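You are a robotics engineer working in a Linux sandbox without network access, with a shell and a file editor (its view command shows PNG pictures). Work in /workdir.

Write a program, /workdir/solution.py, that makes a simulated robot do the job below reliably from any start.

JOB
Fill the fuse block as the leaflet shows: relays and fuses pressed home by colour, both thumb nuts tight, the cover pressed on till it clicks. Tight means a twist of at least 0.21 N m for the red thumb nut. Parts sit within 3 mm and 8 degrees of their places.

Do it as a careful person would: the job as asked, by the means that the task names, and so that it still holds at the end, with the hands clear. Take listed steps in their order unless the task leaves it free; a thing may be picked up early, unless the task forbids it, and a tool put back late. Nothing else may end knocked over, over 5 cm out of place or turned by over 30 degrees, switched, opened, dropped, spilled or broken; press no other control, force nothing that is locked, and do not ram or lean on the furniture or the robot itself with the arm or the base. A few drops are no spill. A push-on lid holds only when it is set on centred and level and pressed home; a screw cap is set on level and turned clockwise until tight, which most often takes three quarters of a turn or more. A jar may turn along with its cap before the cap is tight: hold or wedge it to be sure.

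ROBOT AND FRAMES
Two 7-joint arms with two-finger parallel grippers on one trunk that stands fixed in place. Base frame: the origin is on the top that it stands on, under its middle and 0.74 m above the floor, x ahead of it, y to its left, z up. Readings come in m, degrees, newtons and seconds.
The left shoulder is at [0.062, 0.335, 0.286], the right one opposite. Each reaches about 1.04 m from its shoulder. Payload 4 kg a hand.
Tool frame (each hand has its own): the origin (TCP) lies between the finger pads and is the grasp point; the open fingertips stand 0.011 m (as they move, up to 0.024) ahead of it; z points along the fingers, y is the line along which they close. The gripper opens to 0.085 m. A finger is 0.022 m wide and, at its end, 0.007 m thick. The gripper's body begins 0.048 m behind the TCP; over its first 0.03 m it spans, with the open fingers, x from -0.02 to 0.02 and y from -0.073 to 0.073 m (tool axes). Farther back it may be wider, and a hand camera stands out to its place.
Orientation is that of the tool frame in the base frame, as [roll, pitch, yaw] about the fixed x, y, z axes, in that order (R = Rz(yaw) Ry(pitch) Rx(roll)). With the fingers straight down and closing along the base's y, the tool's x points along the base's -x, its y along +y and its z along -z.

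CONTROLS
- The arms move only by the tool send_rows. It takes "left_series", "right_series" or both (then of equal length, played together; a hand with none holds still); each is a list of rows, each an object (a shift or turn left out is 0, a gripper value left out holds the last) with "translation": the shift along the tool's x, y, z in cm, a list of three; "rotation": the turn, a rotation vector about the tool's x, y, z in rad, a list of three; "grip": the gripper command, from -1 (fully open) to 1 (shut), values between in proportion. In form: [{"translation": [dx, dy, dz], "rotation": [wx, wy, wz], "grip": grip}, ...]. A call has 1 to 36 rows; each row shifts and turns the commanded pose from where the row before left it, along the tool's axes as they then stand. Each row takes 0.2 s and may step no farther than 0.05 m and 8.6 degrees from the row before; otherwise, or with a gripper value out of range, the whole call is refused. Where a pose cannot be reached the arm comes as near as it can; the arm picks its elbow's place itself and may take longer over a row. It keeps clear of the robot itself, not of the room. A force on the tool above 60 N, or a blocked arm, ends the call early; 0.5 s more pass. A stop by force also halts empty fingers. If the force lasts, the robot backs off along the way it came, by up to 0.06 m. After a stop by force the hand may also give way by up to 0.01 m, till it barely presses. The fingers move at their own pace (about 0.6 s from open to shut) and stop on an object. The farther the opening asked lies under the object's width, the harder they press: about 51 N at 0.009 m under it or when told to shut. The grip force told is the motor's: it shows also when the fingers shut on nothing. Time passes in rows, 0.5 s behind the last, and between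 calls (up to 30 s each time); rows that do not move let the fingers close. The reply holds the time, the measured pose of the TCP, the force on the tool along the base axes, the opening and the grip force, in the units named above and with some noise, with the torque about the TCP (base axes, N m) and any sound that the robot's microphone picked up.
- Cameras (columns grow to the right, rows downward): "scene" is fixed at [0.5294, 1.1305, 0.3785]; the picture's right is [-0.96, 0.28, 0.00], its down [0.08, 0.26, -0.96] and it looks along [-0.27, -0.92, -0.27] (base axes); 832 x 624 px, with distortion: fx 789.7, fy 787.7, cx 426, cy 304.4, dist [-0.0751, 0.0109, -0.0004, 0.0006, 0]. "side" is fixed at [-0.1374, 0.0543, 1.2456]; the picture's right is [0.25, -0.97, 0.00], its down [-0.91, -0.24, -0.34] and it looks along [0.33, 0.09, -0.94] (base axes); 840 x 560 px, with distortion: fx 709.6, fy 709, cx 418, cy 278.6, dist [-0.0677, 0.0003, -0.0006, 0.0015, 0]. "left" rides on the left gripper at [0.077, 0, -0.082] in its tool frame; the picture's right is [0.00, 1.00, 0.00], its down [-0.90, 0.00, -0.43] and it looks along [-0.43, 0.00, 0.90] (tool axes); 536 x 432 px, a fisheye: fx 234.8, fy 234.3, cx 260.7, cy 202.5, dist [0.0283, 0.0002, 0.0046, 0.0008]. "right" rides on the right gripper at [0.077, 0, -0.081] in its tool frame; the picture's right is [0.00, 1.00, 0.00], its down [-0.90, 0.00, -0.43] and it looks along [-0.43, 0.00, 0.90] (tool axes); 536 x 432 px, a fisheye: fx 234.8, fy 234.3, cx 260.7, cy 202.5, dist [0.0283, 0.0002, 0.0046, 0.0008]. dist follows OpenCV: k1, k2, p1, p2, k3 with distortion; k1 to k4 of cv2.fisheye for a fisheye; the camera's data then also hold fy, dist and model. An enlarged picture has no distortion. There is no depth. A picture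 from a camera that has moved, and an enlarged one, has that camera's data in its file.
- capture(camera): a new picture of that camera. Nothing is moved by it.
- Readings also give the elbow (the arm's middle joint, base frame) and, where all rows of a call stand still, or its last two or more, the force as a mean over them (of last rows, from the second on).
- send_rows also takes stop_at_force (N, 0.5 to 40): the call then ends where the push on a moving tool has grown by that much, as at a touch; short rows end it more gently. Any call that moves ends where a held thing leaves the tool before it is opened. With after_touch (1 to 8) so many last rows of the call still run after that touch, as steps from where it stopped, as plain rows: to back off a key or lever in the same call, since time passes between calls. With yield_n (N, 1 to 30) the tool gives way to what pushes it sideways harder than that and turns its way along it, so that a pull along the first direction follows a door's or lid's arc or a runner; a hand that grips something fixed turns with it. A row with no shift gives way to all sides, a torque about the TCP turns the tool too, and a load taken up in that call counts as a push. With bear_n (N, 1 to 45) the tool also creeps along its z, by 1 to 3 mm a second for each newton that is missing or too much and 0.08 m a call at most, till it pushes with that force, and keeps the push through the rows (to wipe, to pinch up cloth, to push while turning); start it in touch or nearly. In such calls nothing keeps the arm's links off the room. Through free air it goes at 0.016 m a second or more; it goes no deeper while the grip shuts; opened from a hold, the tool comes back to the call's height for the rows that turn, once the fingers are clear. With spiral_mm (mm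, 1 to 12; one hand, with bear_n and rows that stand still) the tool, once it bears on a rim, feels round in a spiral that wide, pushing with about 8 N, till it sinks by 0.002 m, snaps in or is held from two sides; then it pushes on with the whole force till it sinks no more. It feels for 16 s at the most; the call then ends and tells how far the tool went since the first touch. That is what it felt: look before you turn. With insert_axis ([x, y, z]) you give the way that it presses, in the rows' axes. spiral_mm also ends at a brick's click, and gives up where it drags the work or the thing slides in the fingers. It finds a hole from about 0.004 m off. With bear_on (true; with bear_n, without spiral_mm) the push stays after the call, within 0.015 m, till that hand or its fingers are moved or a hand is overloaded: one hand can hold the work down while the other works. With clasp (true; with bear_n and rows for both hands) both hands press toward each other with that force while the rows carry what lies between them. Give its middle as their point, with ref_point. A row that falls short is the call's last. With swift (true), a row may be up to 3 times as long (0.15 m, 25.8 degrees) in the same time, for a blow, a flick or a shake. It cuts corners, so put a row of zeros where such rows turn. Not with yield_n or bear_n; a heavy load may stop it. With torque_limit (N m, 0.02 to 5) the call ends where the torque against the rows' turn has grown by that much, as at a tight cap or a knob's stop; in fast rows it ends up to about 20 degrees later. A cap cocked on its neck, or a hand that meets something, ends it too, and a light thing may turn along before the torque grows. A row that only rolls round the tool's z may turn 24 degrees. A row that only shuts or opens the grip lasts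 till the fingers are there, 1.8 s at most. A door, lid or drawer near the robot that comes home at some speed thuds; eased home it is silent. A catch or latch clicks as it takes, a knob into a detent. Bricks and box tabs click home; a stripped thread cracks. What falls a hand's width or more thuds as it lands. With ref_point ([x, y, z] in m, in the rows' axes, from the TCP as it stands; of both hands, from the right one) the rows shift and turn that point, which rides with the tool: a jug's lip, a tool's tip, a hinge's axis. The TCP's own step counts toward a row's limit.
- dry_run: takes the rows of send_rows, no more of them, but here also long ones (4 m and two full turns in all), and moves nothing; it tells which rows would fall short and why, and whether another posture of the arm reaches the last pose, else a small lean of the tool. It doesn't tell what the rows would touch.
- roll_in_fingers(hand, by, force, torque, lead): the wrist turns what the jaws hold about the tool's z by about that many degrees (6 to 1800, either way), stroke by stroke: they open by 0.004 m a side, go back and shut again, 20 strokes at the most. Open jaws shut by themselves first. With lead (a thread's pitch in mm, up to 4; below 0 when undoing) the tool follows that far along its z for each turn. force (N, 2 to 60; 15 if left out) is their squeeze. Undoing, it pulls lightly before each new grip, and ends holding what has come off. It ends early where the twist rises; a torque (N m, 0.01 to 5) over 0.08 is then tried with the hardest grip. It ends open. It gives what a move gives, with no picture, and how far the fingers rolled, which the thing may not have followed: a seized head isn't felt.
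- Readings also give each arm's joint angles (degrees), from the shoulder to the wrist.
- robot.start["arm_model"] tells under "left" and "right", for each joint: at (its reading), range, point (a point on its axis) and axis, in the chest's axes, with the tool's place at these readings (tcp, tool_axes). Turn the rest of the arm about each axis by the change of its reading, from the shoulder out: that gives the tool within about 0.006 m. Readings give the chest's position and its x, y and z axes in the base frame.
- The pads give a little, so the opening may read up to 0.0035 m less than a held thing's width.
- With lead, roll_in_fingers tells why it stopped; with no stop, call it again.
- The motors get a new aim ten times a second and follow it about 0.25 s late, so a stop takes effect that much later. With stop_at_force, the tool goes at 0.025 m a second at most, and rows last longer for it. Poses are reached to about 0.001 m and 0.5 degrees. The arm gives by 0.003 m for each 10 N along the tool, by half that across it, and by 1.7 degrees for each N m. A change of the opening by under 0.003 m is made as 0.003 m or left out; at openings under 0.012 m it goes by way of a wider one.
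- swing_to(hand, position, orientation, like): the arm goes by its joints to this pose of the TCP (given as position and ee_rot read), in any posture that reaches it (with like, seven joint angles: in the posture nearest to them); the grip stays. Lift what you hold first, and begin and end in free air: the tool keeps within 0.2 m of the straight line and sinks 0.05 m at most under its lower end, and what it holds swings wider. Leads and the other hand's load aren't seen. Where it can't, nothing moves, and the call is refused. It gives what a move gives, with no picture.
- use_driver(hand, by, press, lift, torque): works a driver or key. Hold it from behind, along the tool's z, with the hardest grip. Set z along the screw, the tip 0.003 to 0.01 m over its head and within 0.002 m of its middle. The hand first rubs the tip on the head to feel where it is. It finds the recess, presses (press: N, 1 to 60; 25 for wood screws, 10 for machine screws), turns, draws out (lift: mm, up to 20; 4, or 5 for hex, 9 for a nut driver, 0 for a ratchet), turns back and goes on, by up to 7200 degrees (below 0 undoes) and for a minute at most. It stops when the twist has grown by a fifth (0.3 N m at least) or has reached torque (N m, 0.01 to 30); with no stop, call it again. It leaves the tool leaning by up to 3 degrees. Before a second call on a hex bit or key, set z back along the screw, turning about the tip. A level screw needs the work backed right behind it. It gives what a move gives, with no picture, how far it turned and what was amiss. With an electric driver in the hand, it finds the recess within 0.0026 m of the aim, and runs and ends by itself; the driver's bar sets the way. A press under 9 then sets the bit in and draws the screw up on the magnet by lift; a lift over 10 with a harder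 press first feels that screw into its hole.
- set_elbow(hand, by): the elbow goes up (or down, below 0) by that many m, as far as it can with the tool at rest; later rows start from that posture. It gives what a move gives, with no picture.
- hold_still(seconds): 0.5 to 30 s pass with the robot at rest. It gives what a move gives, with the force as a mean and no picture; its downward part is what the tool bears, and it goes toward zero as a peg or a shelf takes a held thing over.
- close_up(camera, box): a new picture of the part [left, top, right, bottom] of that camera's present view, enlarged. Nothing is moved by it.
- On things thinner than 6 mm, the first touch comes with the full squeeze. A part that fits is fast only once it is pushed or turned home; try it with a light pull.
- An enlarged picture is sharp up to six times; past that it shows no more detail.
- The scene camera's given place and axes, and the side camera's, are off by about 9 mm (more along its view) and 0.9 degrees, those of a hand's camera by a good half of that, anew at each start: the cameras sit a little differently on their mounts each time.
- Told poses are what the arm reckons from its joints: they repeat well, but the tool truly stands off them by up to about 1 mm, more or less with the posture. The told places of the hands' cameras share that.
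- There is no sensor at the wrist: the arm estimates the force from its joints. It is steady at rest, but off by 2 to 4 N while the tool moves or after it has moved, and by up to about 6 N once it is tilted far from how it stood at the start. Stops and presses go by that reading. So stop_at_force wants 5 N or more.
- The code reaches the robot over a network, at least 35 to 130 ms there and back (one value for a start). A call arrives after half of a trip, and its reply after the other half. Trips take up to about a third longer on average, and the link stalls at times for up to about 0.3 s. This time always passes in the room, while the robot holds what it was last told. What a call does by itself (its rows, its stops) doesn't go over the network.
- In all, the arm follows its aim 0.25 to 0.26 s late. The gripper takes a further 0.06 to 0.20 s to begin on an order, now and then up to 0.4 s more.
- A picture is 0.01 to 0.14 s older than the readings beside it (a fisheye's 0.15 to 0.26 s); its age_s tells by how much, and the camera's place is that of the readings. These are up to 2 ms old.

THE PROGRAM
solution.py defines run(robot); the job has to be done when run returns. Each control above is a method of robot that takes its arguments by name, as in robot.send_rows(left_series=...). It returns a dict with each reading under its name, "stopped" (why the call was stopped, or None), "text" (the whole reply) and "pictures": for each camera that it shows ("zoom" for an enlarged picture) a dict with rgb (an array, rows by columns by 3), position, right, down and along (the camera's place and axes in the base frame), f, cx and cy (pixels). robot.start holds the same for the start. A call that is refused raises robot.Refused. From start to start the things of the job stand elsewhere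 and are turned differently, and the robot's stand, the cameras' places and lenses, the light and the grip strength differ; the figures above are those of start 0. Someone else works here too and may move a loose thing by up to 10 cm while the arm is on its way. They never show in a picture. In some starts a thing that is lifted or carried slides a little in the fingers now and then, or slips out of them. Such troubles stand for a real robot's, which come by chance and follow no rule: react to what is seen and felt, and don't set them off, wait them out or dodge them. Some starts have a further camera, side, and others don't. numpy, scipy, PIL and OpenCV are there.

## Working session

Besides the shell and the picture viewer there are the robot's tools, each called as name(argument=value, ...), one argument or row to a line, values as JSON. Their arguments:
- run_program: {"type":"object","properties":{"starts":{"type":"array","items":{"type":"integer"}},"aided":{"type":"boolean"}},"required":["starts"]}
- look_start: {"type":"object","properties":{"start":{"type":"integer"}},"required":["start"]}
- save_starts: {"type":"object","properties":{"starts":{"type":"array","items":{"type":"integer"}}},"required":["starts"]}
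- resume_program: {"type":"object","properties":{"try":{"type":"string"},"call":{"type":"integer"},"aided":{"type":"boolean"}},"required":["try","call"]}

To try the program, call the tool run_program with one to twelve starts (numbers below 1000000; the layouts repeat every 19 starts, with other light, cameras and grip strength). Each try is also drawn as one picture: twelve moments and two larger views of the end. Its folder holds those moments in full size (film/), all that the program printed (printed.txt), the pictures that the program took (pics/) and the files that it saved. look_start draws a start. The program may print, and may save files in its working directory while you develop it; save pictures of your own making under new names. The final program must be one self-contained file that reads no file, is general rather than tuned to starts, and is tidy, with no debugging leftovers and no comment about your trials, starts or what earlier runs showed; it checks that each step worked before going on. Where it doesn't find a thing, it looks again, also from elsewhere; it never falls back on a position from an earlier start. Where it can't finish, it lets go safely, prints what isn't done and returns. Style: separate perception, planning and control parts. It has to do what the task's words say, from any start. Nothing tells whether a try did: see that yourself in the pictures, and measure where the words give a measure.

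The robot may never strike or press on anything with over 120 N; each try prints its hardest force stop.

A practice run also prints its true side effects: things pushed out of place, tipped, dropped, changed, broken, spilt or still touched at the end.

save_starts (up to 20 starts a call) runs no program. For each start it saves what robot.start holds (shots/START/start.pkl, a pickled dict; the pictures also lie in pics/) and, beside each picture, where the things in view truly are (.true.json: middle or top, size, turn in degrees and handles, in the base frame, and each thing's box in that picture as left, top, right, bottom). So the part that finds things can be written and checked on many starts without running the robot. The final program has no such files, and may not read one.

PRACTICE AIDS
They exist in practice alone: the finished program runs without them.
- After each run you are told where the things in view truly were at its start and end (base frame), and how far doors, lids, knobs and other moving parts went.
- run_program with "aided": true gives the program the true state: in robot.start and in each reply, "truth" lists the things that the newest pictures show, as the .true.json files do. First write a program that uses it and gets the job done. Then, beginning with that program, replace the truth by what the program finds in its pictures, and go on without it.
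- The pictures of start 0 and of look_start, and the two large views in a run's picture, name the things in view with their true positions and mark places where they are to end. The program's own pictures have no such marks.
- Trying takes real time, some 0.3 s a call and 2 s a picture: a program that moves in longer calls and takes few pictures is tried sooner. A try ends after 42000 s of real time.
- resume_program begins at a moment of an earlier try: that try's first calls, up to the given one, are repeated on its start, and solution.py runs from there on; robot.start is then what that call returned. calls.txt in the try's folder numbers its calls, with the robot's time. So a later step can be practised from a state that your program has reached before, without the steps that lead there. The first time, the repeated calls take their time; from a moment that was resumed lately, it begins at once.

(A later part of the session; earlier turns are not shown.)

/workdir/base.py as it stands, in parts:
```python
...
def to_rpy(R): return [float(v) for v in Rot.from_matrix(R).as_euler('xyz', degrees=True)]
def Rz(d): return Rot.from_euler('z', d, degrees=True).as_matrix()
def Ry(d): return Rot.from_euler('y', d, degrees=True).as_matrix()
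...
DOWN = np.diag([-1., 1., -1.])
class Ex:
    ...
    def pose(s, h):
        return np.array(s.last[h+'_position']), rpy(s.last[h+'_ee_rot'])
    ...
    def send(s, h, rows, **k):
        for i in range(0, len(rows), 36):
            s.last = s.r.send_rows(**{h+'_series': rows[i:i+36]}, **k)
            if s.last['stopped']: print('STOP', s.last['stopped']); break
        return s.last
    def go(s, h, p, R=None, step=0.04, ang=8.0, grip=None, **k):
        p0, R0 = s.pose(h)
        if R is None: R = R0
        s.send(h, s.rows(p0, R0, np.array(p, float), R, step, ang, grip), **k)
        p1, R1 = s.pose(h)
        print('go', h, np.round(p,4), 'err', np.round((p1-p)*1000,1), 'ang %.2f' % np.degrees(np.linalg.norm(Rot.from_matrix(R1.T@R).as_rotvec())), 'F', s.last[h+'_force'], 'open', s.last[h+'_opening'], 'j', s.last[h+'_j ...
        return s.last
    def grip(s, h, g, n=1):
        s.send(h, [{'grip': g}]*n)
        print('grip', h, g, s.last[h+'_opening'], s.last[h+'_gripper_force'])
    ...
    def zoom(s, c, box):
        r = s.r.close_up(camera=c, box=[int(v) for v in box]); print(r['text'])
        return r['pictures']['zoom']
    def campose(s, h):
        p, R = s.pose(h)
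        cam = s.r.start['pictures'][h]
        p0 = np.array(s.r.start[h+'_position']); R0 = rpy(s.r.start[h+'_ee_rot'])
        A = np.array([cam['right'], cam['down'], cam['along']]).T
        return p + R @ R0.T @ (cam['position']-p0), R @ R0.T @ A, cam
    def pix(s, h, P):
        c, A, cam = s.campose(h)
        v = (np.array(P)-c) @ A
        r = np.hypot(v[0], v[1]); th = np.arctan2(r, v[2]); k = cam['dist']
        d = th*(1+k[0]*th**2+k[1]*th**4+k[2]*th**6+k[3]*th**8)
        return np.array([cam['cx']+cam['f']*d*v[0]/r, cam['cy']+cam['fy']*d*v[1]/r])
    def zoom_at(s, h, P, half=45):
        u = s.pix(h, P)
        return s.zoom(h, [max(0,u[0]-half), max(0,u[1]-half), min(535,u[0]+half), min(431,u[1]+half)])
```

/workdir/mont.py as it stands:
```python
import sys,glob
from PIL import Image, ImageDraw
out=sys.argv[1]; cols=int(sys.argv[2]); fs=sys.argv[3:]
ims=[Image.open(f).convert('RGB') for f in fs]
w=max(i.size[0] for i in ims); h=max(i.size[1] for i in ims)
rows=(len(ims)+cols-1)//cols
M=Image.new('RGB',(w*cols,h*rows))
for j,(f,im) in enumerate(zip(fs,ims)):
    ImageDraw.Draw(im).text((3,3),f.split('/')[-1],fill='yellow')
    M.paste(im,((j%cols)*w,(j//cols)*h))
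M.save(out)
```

View /workdir/v/a.png

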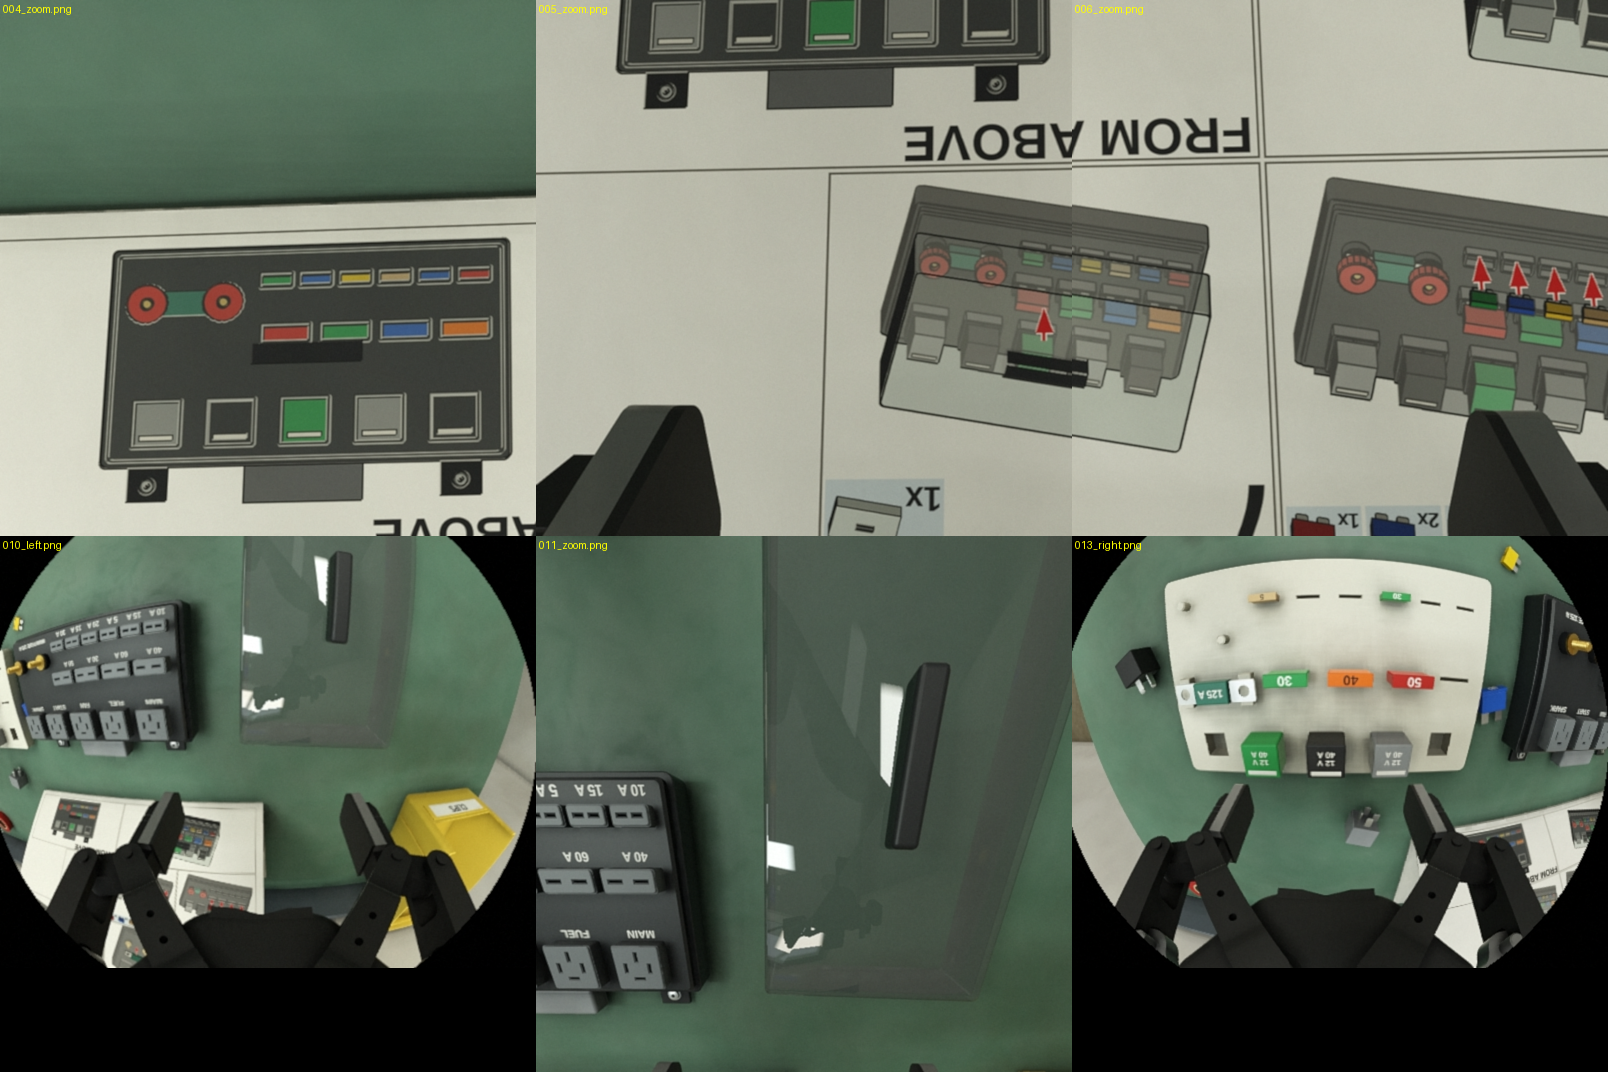

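View /workdir/v/b.png

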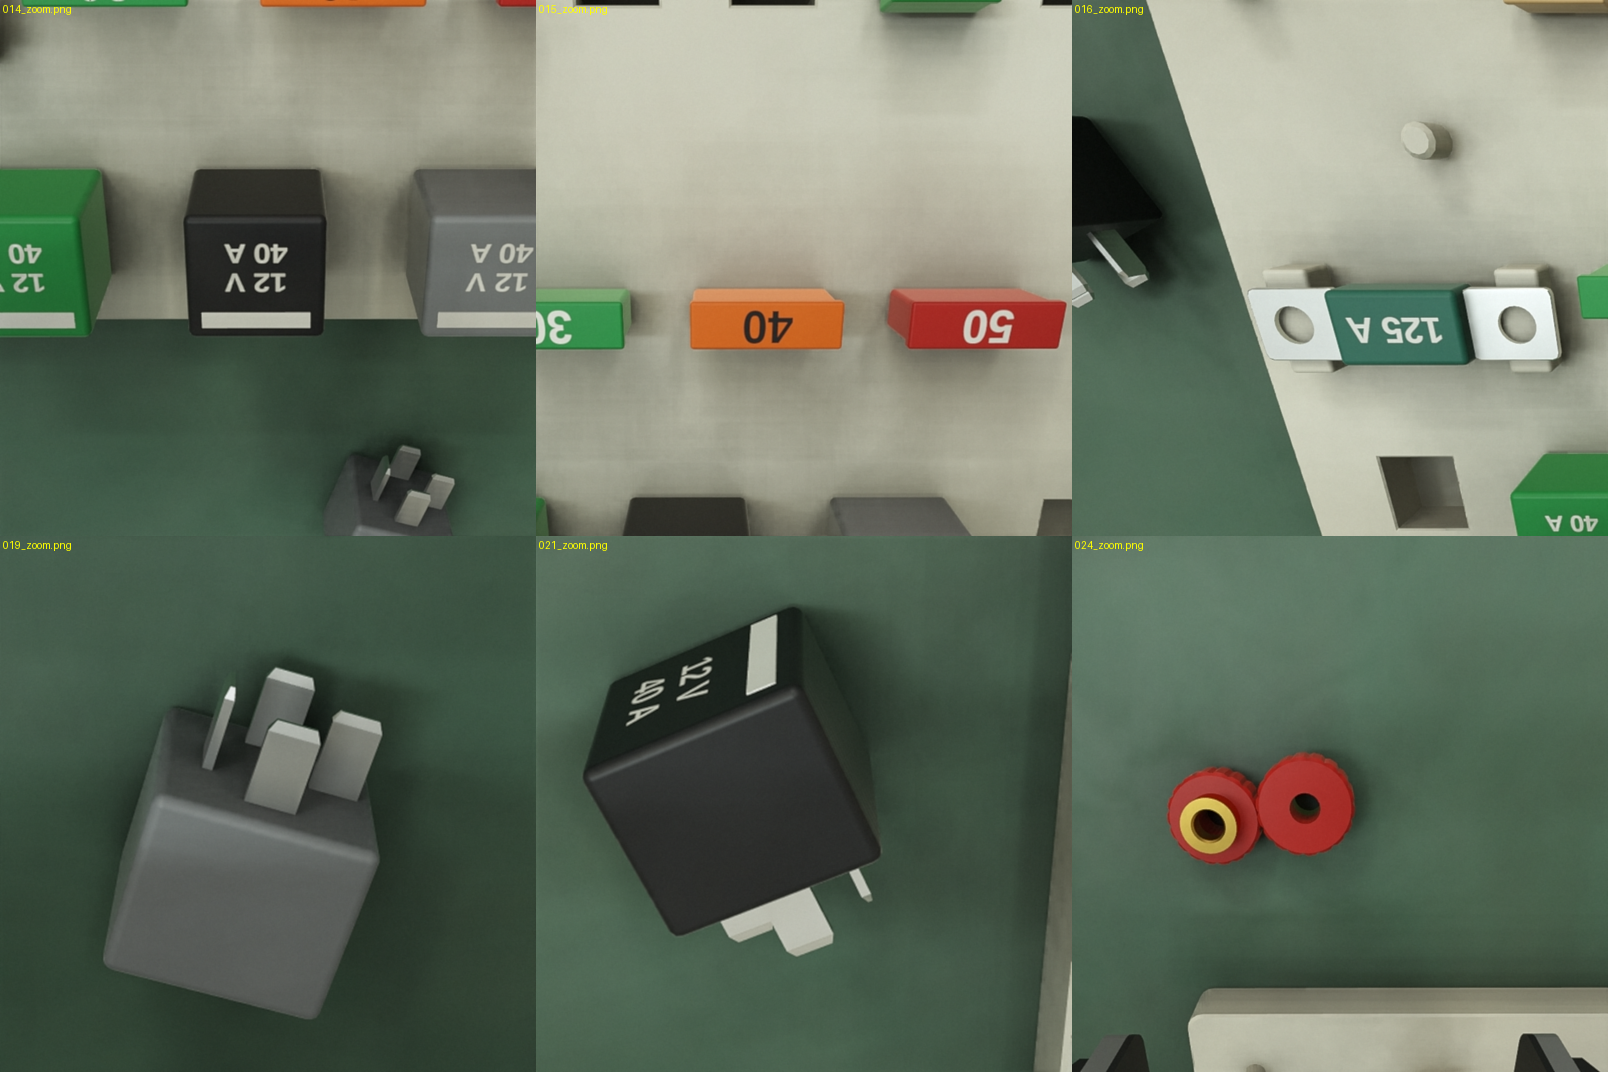

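```bash
cd /workdir
cat > kin.py <<'E'
class Kinematics:
    """One arm as a chain of joint axes, in the base frame."""

    def __init__(self, model, chest, chest_axes):
        frame = np.array(chest_axes, float).T
        self.at = np.radians(model['at'])
        self.low, self.high = np.radians(model['range']).T
        self.points = np.array(model['point']) @ frame.T + chest
        axes = np.array(model['axis']) @ frame.T
        self.axes = axes / np.linalg.norm(axes, axis=1, keepdims=True)
        self.tcp = frame @ model['tcp'] + chest
        self.tool = Rot.from_matrix(frame @ np.array(model['tool_axes']).T).as_matrix()
        self.cross = [np.cross(np.eye(3), a) for a in self.axes]

    def forward(self, q):
        """Tool position and axes, and every joint's point and axis."""
        R, t = np.eye(3), np.zeros(3)
        points, axes = np.empty((7, 3)), np.empty((7, 3))
        for i, (K, turn) in enumerate(zip(self.cross, q - self.at)):
            points[i], axes[i] = R @ self.points[i] + t, R @ self.axes[i]
            R = R @ (np.eye(3) + np.sin(turn) * K + (1 - np.cos(turn)) * K @ K)
            t = points[i] - R @ self.points[i]
        return R @ self.tcp + t, R @ self.tool, points, axes
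E
cat > t1.py <<'E'
exec(open('base.py').read()); exec(open('kin.py').read())
np.set_printoptions(precision=4,suppress=True,linewidth=160)
s=pickle.load(open('shots/14/start.pkl','rb'))
K={h:Kinematics(s['arm_model'][h],np.array(s['chest position']),s['chest axes']) for h in('left','right')}
for h,j,p in [('left',[-70.4, 26.5, -64.7, 118.9, 29.9, 53.2, 169.1],[0.36,0.45,0.17]),('right',[173.3, -63.5, 84.7, 142.7, 68.9, 72.3, 45.9],[0.22,-.15,.08]),('left',[5.1, 12.9, -23.3, 122.0, 36.3, 28.0, 123.3],[.47,.2,.2])]:
    t,R,P,A=K[h].forward(np.radians(j)); print(t-p, to_rpy(R))
for h in K:
    t,R,P,A=K[h].forward(np.zeros(7)); print(h,t); print(R); print(P); print(A)
    t,R,P,A=K[h].forward(np.radians([0,30,0,90,0,60,0])); print(h,t); print(R)
for i in range(19):
    s=pickle.load(open(f'shots/{i}/start.pkl','rb')); print(i,s['left_joint angles'],s['right_joint angles'], s['pictures']['left']['f'], s['pictures']['left']['cx'], s['pictures']['left']['cy'])
E
python3 t1.py
```

```text
[-0.0003 -0.0005 -0.0004] [-179.7224613047696, -0.08445911848363165, -179.89825476378698]
[ 0.      0.0008 -0.0003] [-179.68031062484513, -0.25777597273101216, 179.7675112584697]
[ 0.0007 -0.0005 -0.0004] [-179.98091517248716, 25.0659477394596, -179.82498580472492]
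left [0.0598 0.3287 1.3304]
[[-1.      0.0004  0.0001]
 [-0.0004 -1.     -0.    ]
 [ 0.0001 -0.      1.    ]]
[[0.0598 0.33   0.1575]
 [0.0598 0.3354 0.2858]
 [0.0597 0.3418 0.4962]
 [0.0598 0.3354 0.7066]
 [0.0598 0.329  0.915 ]
 [0.0599 0.3288 1.0209]
 [0.0599 0.3287 1.1883]]
[[ 0.      0.     -1.    ]
 [-0.0004  1.      0.    ]
 [ 0.0001  0.      1.    ]
 [-0.0003  1.      0.    ]
 [-0.      0.      1.    ]
 [-0.0004  1.     -0.    ]
 [ 0.0001 -0.      1.    ]]
left [0.5425 0.3289 0.1835]
[[ 1.      0.0003 -0.0001]
 [ 0.0003 -1.      0.    ]
 [-0.0001 -0.     -1.    ]]
right [ 0.0601 -0.3286  1.3304]
[[-1.      0.0002  0.    ]
 [-0.0002 -1.      0.    ]
 [ 0.      0.      1.    ]]
[[ 0.06   -0.33    0.1575]
 [ 0.06   -0.3353  0.2858]
 [ 0.0601 -0.3417  0.4962]
 [ 0.0602 -0.3353  0.7065]
 [ 0.0601 -0.329   0.915 ]
 [ 0.0602 -0.3288  1.0209]
 [ 0.0601 -0.3286  1.1884]]
[[ 0.      0.      1.    ]
 [-0.0004  1.      0.    ]
 [-0.0001 -0.     -1.    ]
 [-0.0002  1.     -0.    ]
 [-0.0001 -0.0001 -1.    ]
 [-0.0001  1.     -0.    ]
 [-0.     -0.     -1.    ]]
right [ 0.5427 -0.3285  0.1834]
[[ 1.      0.0003 -0.    ]
 [ 0.0003 -1.     -0.0002]
 [-0.      0.0002 -1.    ]]
0 [21.9, 37.9, -20.7, 54.1, 12.5, 89.8, 141.4] [-0.1, 16.5, 40.9, 81.8, -10.8, 85.7, -139.4] 234.8 260.7 202.5
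1 [14.8, 35.5, -26.7, 61.8, 15.2, 85.8, 141.8] [114.0, -29.8, 68.6, 97.4, 27.6, 93.8, 133.7] 234.8 260.7 202.5
2 [43.5, 32.9, 2.6, 49.7, -1.4, 97.5, 138.5] [5.3, 12.0, 36.2, 99.3, -7.5, 71.2, -147.1] 234.8 260.7 202.5
3 [30.9, 25.4, -8.7, 62.4, 3.7, 92.4, 141.3] [25.8, 24.1, 62.1, 87.2, -21.4, 81.5, -142.7] 234.8 260.7 202.5
4 [29.7, 23.8, -8.1, 64.9, 3.2, 91.6, 143.0] [115.6, -41.2, 77.3, 102.2, 40.0, 88.9, 136.9] 234.8 260.7 202.5
5 [19.4, 36.5, -22.6, 55.9, 13.2, 89.5, 142.1] [35.0, 23.5, 73.4, 86.0, -22.5, 87.0, -141.7] 234.8 260.7 202.5
6 [36.6, 26.8, -1.4, 59.8, 0.7, 93.4, 142.1] [20.6, 19.4, 56.1, 83.5, -16.1, 85.5, -144.8] 234.8 260.7 202.5
7 [15.9, 24.7, -25.0, 81.7, 10.4, 75.9, 138.5] [-44.9, 35.2, -85.5, 88.6, 35.1, 88.5, 139.6] 234.8 260.7 202.5
8 [25.1, 39.4, -17.5, 53.3, 11.0, 88.6, 140.9] [119.9, -30.3, 73.6, 99.1, 29.0, 90.2, 131.5] 234.8 260.7 202.5
9 [38.1, 36.0, -14.7, 45.4, 8.7, 99.4, 131.3] [-6.4, 24.7, 35.0, 82.4, -14.3, 77.3, -138.0] 234.8 260.7 202.5
10 [11.0, 35.0, -31.7, 62.3, 17.6, 87.1, 141.2] [-45.7, 40.1, -88.0, 94.5, 40.3, 85.3, 134.2] 234.8 260.7 202.5
11 [26.1, 38.9, -14.6, 53.1, 9.0, 89.1, 142.1] [26.2, 30.4, 58.5, 80.0, -25.8, 83.6, -148.5] 234.8 260.7 202.5
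12 [-0.3, 22.6, -42.8, 81.4, 15.2, 81.8, 137.6] [39.0, 28.8, 71.8, 84.6, -27.4, 86.0, -147.6] 234.8 260.7 202.5
13 [39.0, 30.1, -2.1, 54.4, 1.1, 95.5, 139.2] [-16.4, 25.0, 28.9, 79.9, -12.1, 78.2, -134.5] 234.8 260.7 202.5
14 [13.8, 35.2, -26.7, 64.8, 15.1, 83.2, 142.0] [119.5, -44.4, 79.3, 104.6, 43.5, 86.9, 132.7] 234.8 260.7 202.5
15 [27.9, 41.4, -15.3, 51.6, 9.9, 88.0, 140.0] [23.6, 15.4, 58.7, 97.5, -13.6, 74.7, -142.2] 234.8 260.7 202.5
16 [15.4, 35.2, -26.5, 58.1, 14.9, 89.6, 142.5] [18.8, 29.4, 57.6, 77.1, -24.6, 86.4, -143.1] 234.8 260.7 202.5
17 [6.5, 19.9, -31.2, 81.1, 10.3, 81.9, 142.3] [-36.5, 35.7, -74.2, 92.9, 34.9, 78.5, 137.8] 234.8 260.7 202.5
18 [7.2, 21.0, -31.7, 81.7, 11.0, 80.4, 141.0] [-45.5, 41.4, -88.1, 96.0, 41.6, 84.2, 132.9] 234.8 260.7 202.5
```

```bash
cd /workdir; cat > kin2.py <<'E'
def wrap(a): return (a + np.pi) % (2*np.pi) - np.pi
def rz(a): c,s=np.cos(a),np.sin(a); return np.array([[c,-s,0],[s,c,0],[0,0,1.]])
def ry(a): c,s=np.cos(a),np.sin(a); return np.array([[c,0,s],[0,1.,0],[-s,0,c]])
class IK(Kinematics):
    def __init__(s,*a):
        super().__init__(*a)
        tcp,s.R0,P,A=s.forward(np.zeros(7))
        s.sign=np.sign(A[:,2]*(np.arange(7)%2==0)+A[:,1]*(np.arange(7)%2==1))
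        s.shoulder=np.r_[P[0,:2],P[1,2]]; s.l1=P[3,2]-P[1,2]; s.l2=P[5,2]-P[3,2]; s.l3=tcp[2]-P[5,2]
    def sols(s,p,R,q3):
        W=p-R[:,2]*s.l3-s.shoulder
        c4=(W@W-s.l1**2-s.l2**2)/(2*s.l1*s.l2)
        if abs(c4)>1: return []
        q4=np.arccos(c4); a,b,c=rz(q3)@[s.l2*np.sin(q4),0,s.l1+s.l2*c4]
        if abs(W[2])>np.hypot(a,c): return []
        q2=np.arccos(W[2]/np.hypot(a,c))-np.arctan2(a,c)
        q1=np.arctan2(W[1],W[0])-np.arctan2(b,a*np.cos(q2)+c*np.sin(q2))
        M=(rz(q1)@ry(q2)@rz(q3)@ry(q4)).T@R@s.R0.T
        q5,q6,q7=np.arctan2(M[1,2],M[0,2]),np.arccos(np.clip(M[2,2],-1,1)),np.arctan2(M[2,1],-M[2,0])
        return [wrap(np.array([q1,q2,q3,q4,*w])*s.sign) for w in ((q5,q6,q7),(q5+np.pi,-q6,q7+np.pi))]
    def best(s,p,R):
        best=None
        for q3 in np.radians(np.arange(-60,61,10)):
            for q in s.sols(np.array(p,float),R,q3):
                m=np.degrees(np.minimum(q-s.low,s.high-q))
                if m.min()<1: continue
                cost=abs(np.degrees(q3))/10+np.sum(np.maximum(0,20-m))/2+(q[5]<0)*3
                if best is None or cost<best[0]: best=(cost,q)
        return best and best[1]
class Ex2(Ex):
    def __init__(s,robot):
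        super().__init__(robot); st=robot.start
        s.K={h:IK(st['arm_model'][h],np.array(st['chest position']),st['chest axes']) for h in('left','right')}
    def swing(s,h,p,R):
        q=s.K[h].best(p,R)
        if q is None: print('no posture',h,p); return
        t0=s.last['t']
        try: s.last=s.r.swing_to(hand=h,position=[float(v) for v in p],orientation=to_rpy(R),like=[float(v) for v in np.degrees(q)])
        except s.r.Refused as e: print('REFUSED',e); return
        p1,R1=s.pose(h)
        print('swing',h,np.round(p,3),'err',np.round((p1-p)*1000,1),'dt %.1f'%(s.last['t']-t0),'like',np.round(np.degrees(q)),'got',s.last[h+'_joint angles'],s.last['stopped'])
        return True
def tool(yaw,tilt=0): return Rz(yaw)@DOWN@Ry(tilt)
E
cat base.py kin.py kin2.py > solution.py; cat >> solution.py <<'E'
def run(robot):
    T0=time.time()
    e = Ex2(robot)
    def tick(m): print('[%s] wall %.1f sim %.1f'%(m,time.time()-T0,e.last['t']))
    e.swing('right',[0.35,-0.4,0.33],tool(90)); tick('swing'); print(e.last['text'][-400:])
    r = robot.dry_run(left_series=[{'translation':[-60,0,10]}]); print(r['text']); print({k:v for k,v in r.items() if k not in ('text','pictures')})
    r = robot.dry_run(left_series=[{'translation':[5,0,5]}]); print(r['text']); tick('dry')
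    e.swing('left',[0.36,0.23,0.30],tool(60)); tick('swing')
    data=[]
    B=np.array([0.33,0.23,0.03])
    for yaw,d,z in [(60,0.0,0.15),(90,0,0.12),(135,0,0.15),(180,0,0.16),(180,0,0.10),(-135,0,0.15),(-90,0,0.12),(-60,0,0.2)]:
        R=tool(yaw); p=B-R[:,0]*0.03; p[2]=z
        e.go('left',p,R)
        c,A,cam=e.campose('left')
        pts=np.array([e.pix('left',B+[dx,dy,0]) for dx in(-.06,.06) for dy in (-.115,.115)])
        lo=np.clip(pts.min(0),0,[535,431]); hi=np.clip(pts.max(0),0,[535,431])
        z_=e.zoom('left',[lo[0],lo[1],hi[0],hi[1]]); data.append((z_,e.pose('left')))
        for dy in (-0.07,0.0,0.07):
            z_=e.zoom_at('left',B+[0,dy,0],70); data.append((z_,e.pose('left')))
        tick('view')
    pickle.dump(data,open('block_views.pkl','wb'))
    for k in range(6):
        e.send('left',[{'translation':[0.03,0,0]}]); print('step .3mm',e.last['left_position'])
    for k in range(6):
        e.send('left',[{'translation':[0,0,0]}]); print('step 0',e.last['left_position'], e.last['left_ee_rot'])
    for k in range(4):
        e.send('left',[{'translation':[-0.03,0,0]}]); print('step -.3mm',e.last['left_position'])
    tick('steps')
    e.go('left',[0.2,0.1,0.06],tool(-60))
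    for g in (-1,-0.5,0,0.5,0.75,1):
        e.grip('left',g,4)
        e.go('left',[0.18,0.13,0.035],tool(-60))
        e.send('left',[{'translation':[0,0,0.1]}]*30,stop_at_force=6); print('touch',g,e.last['left_opening'],e.last['left_position'],e.last['left_force'],e.last['stopped'])
        e.go('left',[0.18,0.13,0.04],tool(-60))
    tick('touch')
E
```

```text
(no output)
```

run_program(
  starts=[14],
)

```text
start 14: the program ran to its end; ended at 92 s after 85 calls; force stops 0; side effects: none; picture: runs/005_start14/film.png
truly, at the start (base frame, m): main fuse middle [0.333, -0.156, 0.028], turned -90.0 degrees; black plug-in relay middle [0.383, -0.072, 0.025], turned -90.0 degrees; grey plug-in relay middle [0.476, -0.036, 0.014], turned 162.0 degrees; green plug-in relay middle [0.383, -0.12, 0.025], turned -90.0 degrees; black plug-in relay middle [0.311, -0.241, 0.014], turned 24.0 degrees; grey plug-in relay middle [0.383, -0.024, 0.025], turned -90.0 degrees; orange maxi fuse middle [0.325, -0.056, 0.023], turned -90.0 degrees; blue maxi fuse middle [0.348, 0.082, 0.004], turned -77.0 degrees; green maxi fuse middle [0.325, -0.098, 0.023], turned -90.0 degrees; red maxi fuse middle [0.325, -0.014, 0.023], turned -90.0 degrees; red blade fuse middle [0.15, 0.065, 0.002], turned -156.0 degrees; blue blade fuse middle [0.118, 0.185, 0.002], turned 9.0 degrees; beige blade fuse middle [0.269, -0.113, 0.021], turned -90.0 degrees; yellow blade fuse middle [0.211, 0.09, 0.002], turned -25.0 degrees; blue blade fuse middle [0.099, 0.027, 0.002], turned 31.0 degrees; green blade fuse middle [0.269, -0.026, 0.021], turned -90.0 degrees
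truly, at the end (base frame, m): main fuse middle [0.333, -0.156, 0.028], turned -90.0 degrees; black plug-in relay middle [0.383, -0.072, 0.025], turned -90.0 degrees; grey plug-in relay middle [0.476, -0.036, 0.014], turned 162.0 degrees; green plug-in relay middle [0.383, -0.12, 0.025], turned -90.0 degrees; black plug-in relay middle [0.311, -0.241, 0.014], turned 24.0 degrees; grey plug-in relay middle [0.383, -0.024, 0.025], turned -90.0 degrees; orange maxi fuse middle [0.325, -0.056, 0.023], turned -90.0 degrees; blue maxi fuse middle [0.348, 0.082, 0.004], turned -77.0 degrees; green maxi fuse middle [0.325, -0.098, 0.023], turned -90.0 degrees; red maxi fuse middle [0.325, -0.014, 0.023], turned -90.0 degrees; red blade fuse middle [0.15, 0.065, 0.002], turned -156.0 degrees; blue blade fuse middle [0.118, 0.185, 0.002], turned 9.0 degrees; beige blade fuse middle [0.269, -0.113, 0.021], turned -90.0 degrees; yellow blade fuse middle [0.211, 0.09, 0.002], turned -25.0 degrees; blue blade fuse middle [0.099, 0.027, 0.002], turned 31.0 degrees; green blade fuse middle [0.269, -0.026, 0.021], turned -90.0 degrees
uch as was asked; the commanded pose now lies on the row's line, as far along as the tool got
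touch 0 0.0422 [0.1816, 0.1275, 0.0223] [0.2, 0.1, -0.1] stopped in row 21 (left hand): the force on the tool changed by as much as was asked; the commanded pose now lies on the row's line, as far along as the tool got
go left [0.18 0.13 0.04] err [ 0.5 -1.2 -0.3] ang 0.22 F [0.7, 0.5, -1.3] open 0.0422 j [59.9, 27.0, 1.4, 144.9, -4.4, 8.2, -174.3]
grip left 0.5 0.0211 0.1
go left [0.18  0.13  0.035] err [ 0.5 -1.2  4.7] ang 0.22 F [0.7, 0.6, -1.2] open 0.0211 j [59.9, 27.0, 1.4, 144.9, -4.4, 8.2, -174.3]
STOP stopped in row 18 (left hand): the force on the tool changed by as much as was asked; the commanded pose now lies on the row's line, as far along as the tool got
touch 0.5 0.0211 [0.1812, 0.1277, 0.0241] [-0.3, 0.6, 0.2] stopped in row 18 (left hand): the force on the tool changed by as much as was asked; the commanded pose now lies on the row's line, as far along as the tool got
go left [0.18 0.13 0.04] err [ 0.3 -0.8  0.6] ang 0.22 F [0.2, 1.8, -2.5] open 0.0211 j [60.1, 26.8, 1.7, 145.1, -5.2, 8.3, -173.5]
grip left 0.75 0.0102 0.1
go left [0.18  0.13  0.035] err [ 0.2 -1.1 -0.3] ang 0.22 F [0.3, 0.8, -1.0] open 0.0102 j [59.9, 28.2, 1.4, 145.3, -5.5, 6.7, -173.4]
STOP stopped in row 14 (left hand): the force on the tool changed by as much as was asked; the commanded pose now lies on the row's line, as far along as the tool got
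touch 0.75 0.0102 [0.1813, 0.1284, 0.0245] [0.3, 2.4, -0.8] stopped in row 14 (left hand): the force on the tool changed by as much as was asked; the commanded pose now lies on the row's line, as far along as the tool got
go left [0.18 0.13 0.04] err [ 0.7 -0.4  0.4] ang 0.36 F [1.2, 1.4, -1.2] open 0.0102 j [60.1, 26.8, 1.9, 144.9, -5.8, 8.7, -172.5]
grip left 1 0.0 39.1
go left [0.18  0.13  0.035] err [ 0.7 -0.6  3.9] ang 0.45 F [-0.3, 0.7, -2.1] open 0.0 j [60.0, 27.3, 1.8, 144.9, -5.8, 8.3, -172.4]
STOP stopped in row 17 (left hand): the force on the tool changed by as much as was asked; the commanded pose now lies on the row's line, as far along as the tool got
touch 1 0.0 [0.1808, 0.128, 0.0239] [-0.2, 0.1, -0.4] stopped in row 17 (left hand): the force on the tool changed by as much as was asked; the commanded pose now lies on the row's line, as far along as the tool got
go left [0.18 0.13 0.04] err [-0.6 -0.3 -0.1] ang 0.45 F [0.5, 1.4, -2.9] open 0.0 j [60.5, 27.0, 2.2, 145.0, -6.7, 8.5, -171.7]
[touch] wall 96.4 sim 92.0
```

```bash
cd /workdir; ls runs; ls runs/005*/
```

```text
002_start14
003_start14
004_start14
005_start14
block_views.pkl
calls.txt
film
film.png
pics
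printed.txt
solution.py
```

```bash
cd /workdir; grep -v "it has an f" runs/005_start14/printed.txt | cut -c1-330 | head -64
```

```text
swing right [ 0.35 -0.4   0.33] err [-0.1  0.2  0. ] dt 11.2 like [-14.  -1.   0. 103.   0.  78. -76.] got [-5.6, -1.4, 8.0, 103.7, 0.2, 77.8, -76.4] None
[swing] wall 5.0 sim 11.2
.6309]
right_position: [0.3499, -0.3998, 0.33]
right_ee_rot: [179.9, 0.1, -89.9]
right_force: [0.9, 0.7, -0.6]
right_wrist_torque: [-0.06, 0.21, 0.05]
right_opening: 0.0851
right_gripper_force: 0.0
right_joint angles: [-5.6, -1.4, 8.0, 103.7, 0.2, 77.8, -76.4]
right_elbow: [0.0499, -0.335, 0.706]
chest position: [-0.0001, 0.0, 0.2858]
chest axes: [[1.0, 0.0, 0.0], [0.0, 1.0, 0.0], [0.0, 0.0, 1.0]]
left hand would fall short: row 1 (row 1: joint 4 at its end (1 is at the shoulder); short by 0.451 m and 0.0 degrees; no clear posture reaches the last pose from here)
{'stopped': None, 'left hand would fall short': 'row 1 (row 1: joint 4 at its end (1 is at the shoulder); short by 0.451 m and 0.0 degrees; no clear posture reaches the last pose from here)'}
every row is in reach
[dry] wall 5.8 sim 11.2
swing left [0.36 0.23 0.3 ] err [-0.3 -0.2 -0.3] dt 2.9 like [ 18.   2.   0. 106.  -0.  72. 102.] got [15.5, 2.4, -3.1, 105.6, 0.4, 72.0, 101.2] None
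[swing] wall 7.1 sim 14.1
go left [0.345 0.256 0.15 ] err [-0.8 -0.2  0. ] ang 0.00 F [-0.2, 0.7, -2.1] open 0.0851 j [15.2, 12.1, 1.0, 127.0, -0.4, 40.9, 106.1]
[view] wall 11.1 sim 15.6
go left [0.33 0.26 0.12] err [0.2 0.1 0.5] ang 0.22 F [1.0, -0.1, -1.0] open 0.0851 j [19.6, 14.7, 6.4, 132.0, -2.9, 33.6, 79.0]
[view] wall 14.7 sim 17.1
go left [0.3088 0.2512 0.15  ] err [ 0.2  0.5 -0.4] ang 0.32 F [0.4, 1.8, -2.0] open 0.0851 j [29.5, 8.1, 14.1, 132.8, -3.4, 39.2, 31.9]
[view] wall 18.9 sim 19.1
go left [0.3  0.23 0.16] err [ 0.5 -0.2  0.2] ang 0.33 F [1.4, 1.6, -1.2] open 0.0851 j [37.8, 6.9, 17.1, 131.4, -3.0, 42.4, -18.5]
[view] wall 23.0 sim 21.1
go left [0.3  0.23 0.1 ] err [-0.1 -0.1 -0.4] ang 0.47 F [0.5, 1.6, 0.5] open 0.0851 j [37.1, 16.3, 17.5, 137.5, -10.2, 27.1, -10.8]
[view] wall 27.3 sim 22.4
go left [0.3088 0.2088 0.15  ] err [ 0.2 -0.6  0.2] ang 0.22 F [-0.2, 2.3, -1.6] open 0.0851 j [51.2, 10.6, 29.6, 130.4, -8.2, 40.7, -60.8]
[view] wall 32.4 sim 24.4
go left [0.33 0.2  0.12] err [-0.1  0.9  0.3] ang 0.36 F [-0.1, 0.4, -0.2] open 0.0851 j [54.5, 18.7, 36.5, 129.5, -18.7, 37.0, -94.1]
[view] wall 37.8 sim 26.3
go left [0.345 0.204 0.2  ] err [-0.3 -0.1  0.6] ang 0.46 F [-0.4, 0.1, -1.4] open 0.0851 j [67.8, 10.5, 51.6, 120.6, -10.4, 53.1, -130.9]
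[view] wall 44.6 sim 27.9
step .3mm [0.3448, 0.2039, 0.2001]
step .3mm [0.3448, 0.2039, 0.2001]
step .3mm [0.344, 0.2049, 0.1999]
step .3mm [0.3442, 0.2047, 0.1997]
step .3mm [0.3436, 0.2054, 0.1999]
step .3mm [0.3436, 0.2054, 0.1999]
step 0 [0.3436, 0.2054, 0.1999] [179.9, 0.1, 120.2]
step 0 [0.3436, 0.2054, 0.1999] [179.9, 0.1, 120.2]
step 0 [0.3436, 0.2054, 0.1999] [179.9, 0.1, 120.2]
step 0 [0.3436, 0.2054, 0.1999] [179.9, 0.1, 120.2]
step 0 [0.3436, 0.2054, 0.1999] [179.9, 0.1, 120.2]
step 0 [0.3436, 0.2054, 0.1999] [179.9, 0.1, 120.2]
step -.3mm [0.3436, 0.2054, 0.1999]
step -.3mm [0.3441, 0.2048, 0.1997]
step -.3mm [0.344, 0.205, 0.1998]
step -.3mm [0.3445, 0.2043, 0.1997]
[steps] wall 57.5 sim 40.1
go left [0.2  0.1  0.06] err [ 0.  -0.1 -0.7] ang 0.30 F [-1.1, 1.5, -1.0] open 0.0851 j [81.7, 26.3, 30.1, 138.8, -35.9, 21.8, -140.5]
grip left -1 0.0851 0.0
go left [0.18  0.13  0.035] err [ 0.7 -0.7  0.3] ang 0.32 F [1.1, 1.1, -0.5] open 0.0851 j [60.4, 28.0, 2.1, 145.4, -7.7, 6.6, -170.6]
STOP stopped in row 27 (left hand): the force on the tool changed by as much as was asked; the commanded pose now lies on the row's line, as far along as the tool got
touch -1 0.0851 [0.1821, 0.1273, 0.0109] [0.1, 1.7, -0.2] stopped in row 27 (left hand): the force on the tool changed by as much as was asked; the commanded pose now lies on the row's line, as far along as the tool got
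go left [0.18 0.13 0.04] err [ 0.  -0.8  0.5] ang 0.28 F [0.2, 0.2, -2.0] open 0.0851 j [59.4, 26.9, 0.8, 144.9, -2.4, 8.5, -176.5]
grip left -0.5 0.0643 0.0
go left [0.18  0.13  0.035] err [ 0.  -0.8  5.4] ang 0.36 F [0.2, 0.2, -1.9] open 0.0643 j [59.4, 26.9, 0.8, 144.9, -2.4, 8.5, -176.5]
STOP stopped in row 25 (left hand): the force on the tool changed by as much as was asked; the commanded pose now lies on the row's line, as far along as the tool got
touch -0.5 0.0643 [0.1818, 0.1268, 0.0179] [-0.4, 1.1, -0.3] stopped in row 25 (left hand): the force on the tool changed by as much as was asked; the commanded pose now lies on the row's line, as far along as the tool got
go left [0.18 0.13 0.04] err [ 0.6 -1.   0.1] ang 0.42 F [0.3, 3.0, -3.1] open 0.0643 j [59.7, 27.0, 1.1, 144.8, -3.2, 8.5, -175.1]
grip left 0 0.0422 0.0
```

```bash
cd /workdir; python3 - <<'E'
import pickle,numpy as np
from PIL import Image
d=pickle.load(open('runs/005_start14/block_views.pkl','rb'))
print(len(d))
M=Image.new('RGB',(536*3,536*2))
for j,i in enumerate([0,5,6,16,17,19]):
    M.paste(Image.fromarray(d[i][0]['rgb']),((j%3)*536,(j//3)*536))
M.save('v/a.png')
from scipy.spatial.transform import Rotation as Rot
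for z,(p,R) in d[::3]:
    A=np.array([z['right'],z['down'],z['along']]).T
    print(np.round(R.T@(z['position']-p)*1000,2), np.round(Rot.from_matrix(R.T@A).as_euler('xyz',degrees=True),2), z['f'],z['cx'],z['cy'],z['age_s'])
E
```

```text
32
[ 76.59   0.47 -81.4 ] [-2.533e+01  1.000e-02  9.005e+01] 345.1 297.7 427.0 0.205
[ 76.68   0.42 -81.4 ] [-2.534e+01 -1.000e-02  9.006e+01] 815.6 131.9 221.1 0.211
[ 76.5    0.42 -81.2 ] [-2.544e+01  3.000e-02  9.014e+01] 811.0 270.6 430.8 0.205
[ 76.23  -0.15 -81.  ] [-25.47   0.16  90.03] 615.3 53.1 627.0 0.232
[ 76.67  -0.18 -81.5 ] [-2.552e+01  7.000e-02  9.009e+01] 428.2 269.6 382.2 0.224
[ 7.638e+01 -8.000e-02 -8.130e+01] [-2.550e+01  6.000e-02  9.023e+01] 709.6 553.1 467.3 0.23
[ 76.73  -0.88 -81.5 ] [-25.57   0.15  90.07] 820.9 274.8 396.6 0.226
[ 77.15  -0.78 -81.27] [-2.560e+01  3.000e-02  9.005e+01] 799.5 72.4 265.9 0.209
[ 77.1   -0.19 -81.3 ] [-2.555e+01 -3.000e-02  9.007e+01] 381.0 270.8 409.0 0.225
[ 76.9   -0.09 -81.2 ] [-2.557e+01 -2.000e-02  9.014e+01] 605.4 270.4 709.4 0.208
[ 7.794e+01  1.000e-02 -8.087e+01] [-25.49  -0.15  90.15] 786.4 270.8 505.8 0.226
```

View /workdir/v/a.png

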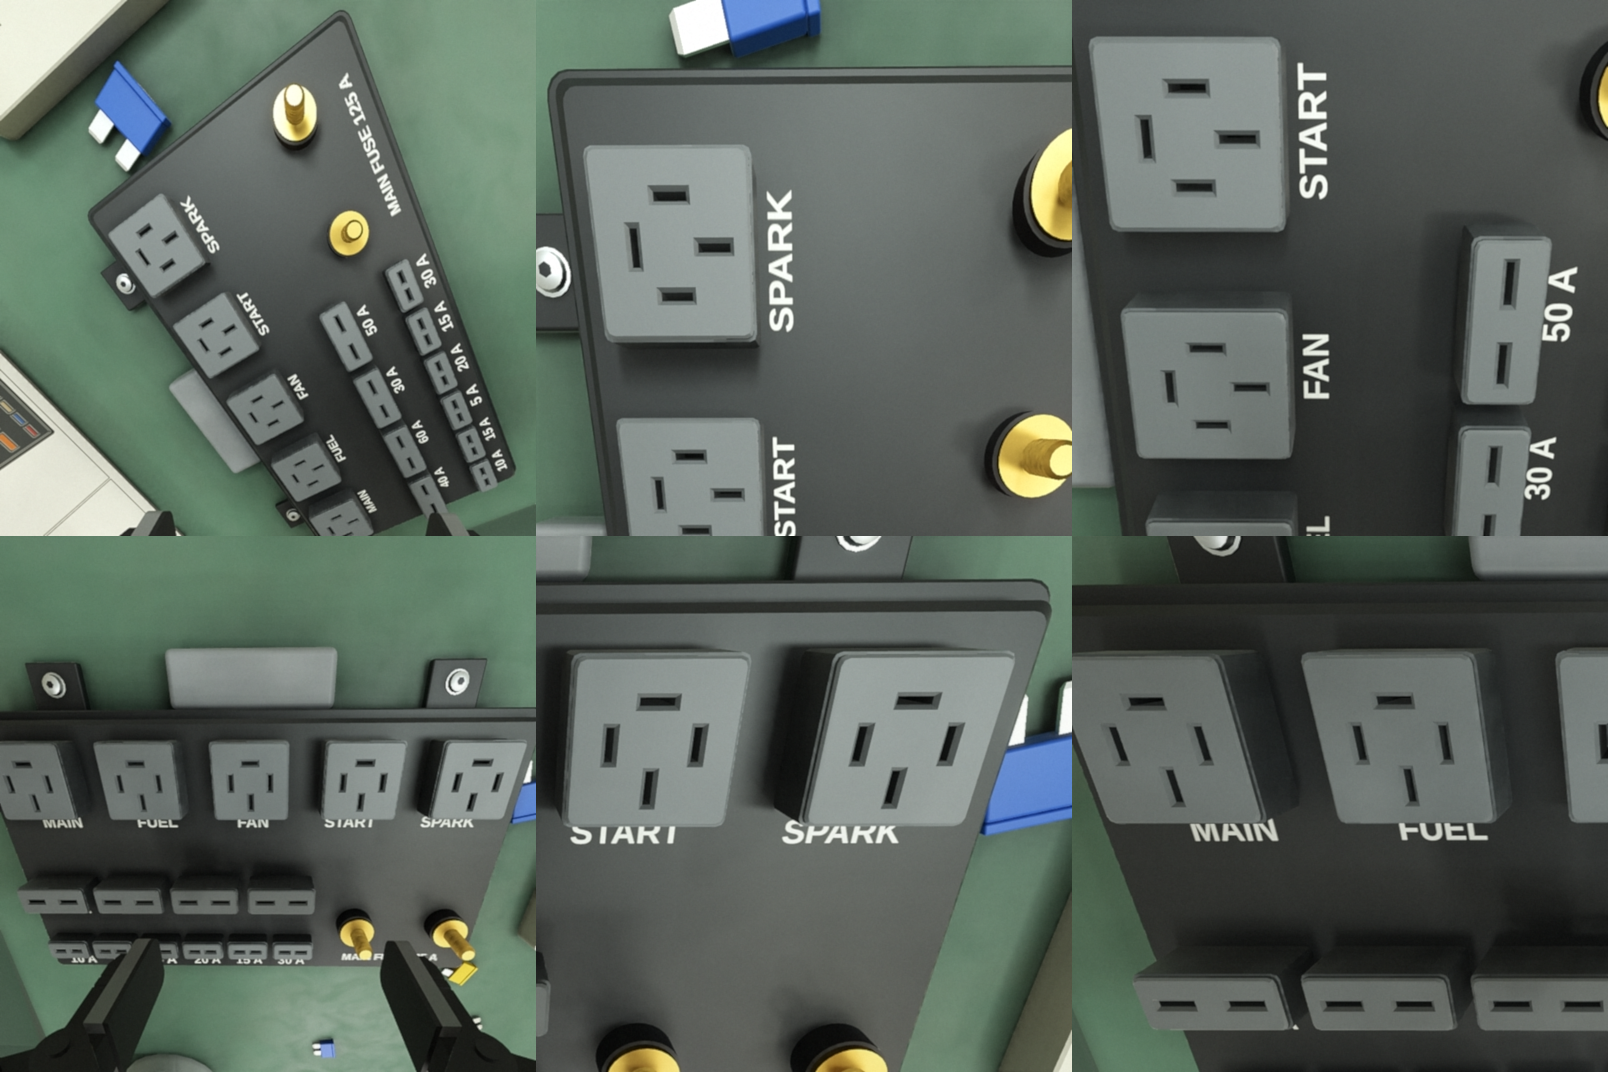

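```bash
cd /workdir; cat > ba0.py <<'E'
import pickle,numpy as np,cv2
from scipy.spatial.transform import Rotation as Rot
from scipy.optimize import least_squares
from scipy.spatial import cKDTree
np.set_printoptions(precision=2,suppress=True,linewidth=160)
d=pickle.load(open('runs/005_start14/block_views.pkl','rb'))
def slots(z,dist):
    g=cv2.cvtColor(z['rgb'],cv2.COLOR_RGB2GRAY).astype(np.float32)
    ppm=z['f']/dist/1000
    g=cv2.GaussianBlur(g,(0,0),0.7)
    k=int(4.5*ppm)|1
    bg=cv2.morphologyEx(g,cv2.MORPH_CLOSE,cv2.getStructuringElement(cv2.MORPH_ELLIPSE,(k,k)))
    r=1-g/np.maximum(bg,1)
    n,lab,st,c=cv2.connectedComponentsWithStats((r>0.35).astype(np.uint8))
    out=[]
    for i in range(1,n):
        a=st[i,4]/ppm**2
        if not 3<a<45: continue
        x,y,w,h=st[i,:4]
        if x<3 or y<3 or x+w>532 or y+h>532: continue
        m=lab==i
        ring=cv2.dilate(m.astype(np.uint8),np.ones((k,k),np.uint8)).astype(bool)&~cv2.dilate(m.astype(np.uint8),np.ones((k//2|1,k//2|1),np.uint8)).astype(bool)
        v=g[ring]
        if np.percentile(v,10)<0.75*np.median(v) or np.median(v)<70 or np.median(v)>170: continue
        ys,xs=np.nonzero(m); w_=r[m]-0.3
        out.append([xs@w_/w_.sum(),ys@w_/w_.sum()])
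    return np.array(out).reshape(-1,2)
V=[]
for z,(p,R) in d:
    A=np.array([z['right'],z['down'],z['along']]).T; A=Rot.from_matrix(A).as_matrix()
    uv=slots(z,z['position'][2]-0.035)
    V.append(dict(uv=uv,c=z['position'],A=A,f=z['f'],c0=np.array([z['cx'],z['cy']]),p=p,R=R))
print([len(v['uv']) for v in V])
pickle.dump(V,open('ba_views.pkl','wb'))
img=np.full((900,1400,3),255,np.uint8)
for j,v in enumerate(V):
    r=np.c_[(v['uv']-v['c0'])/v['f'],np.ones(len(v['uv']))]@v['A'].T
    P=v['c']+r*((0.036-v['c'][2])/r[:,2])[:,None]
    col=[int(x) for x in cv2.applyColorMap(np.uint8([[j//4*32]]),cv2.COLORMAP_HSV)[0,0]]
    for q in P: cv2.circle(img,(int((0.37-q[1])*5000),int((0.42-q[0])*5000)),3,col,-1)
cv2.imwrite('v/a.png',img)
E
python3 ba0.py
```

```text
[38, 12, 23, 23, 32, 15, 15, 20, 39, 18, 20, 23, 49, 13, 19, 17, 48, 14, 13, 15, 38, 26, 26, 21, 40, 22, 20, 16, 46, 41, 45, 32]
```

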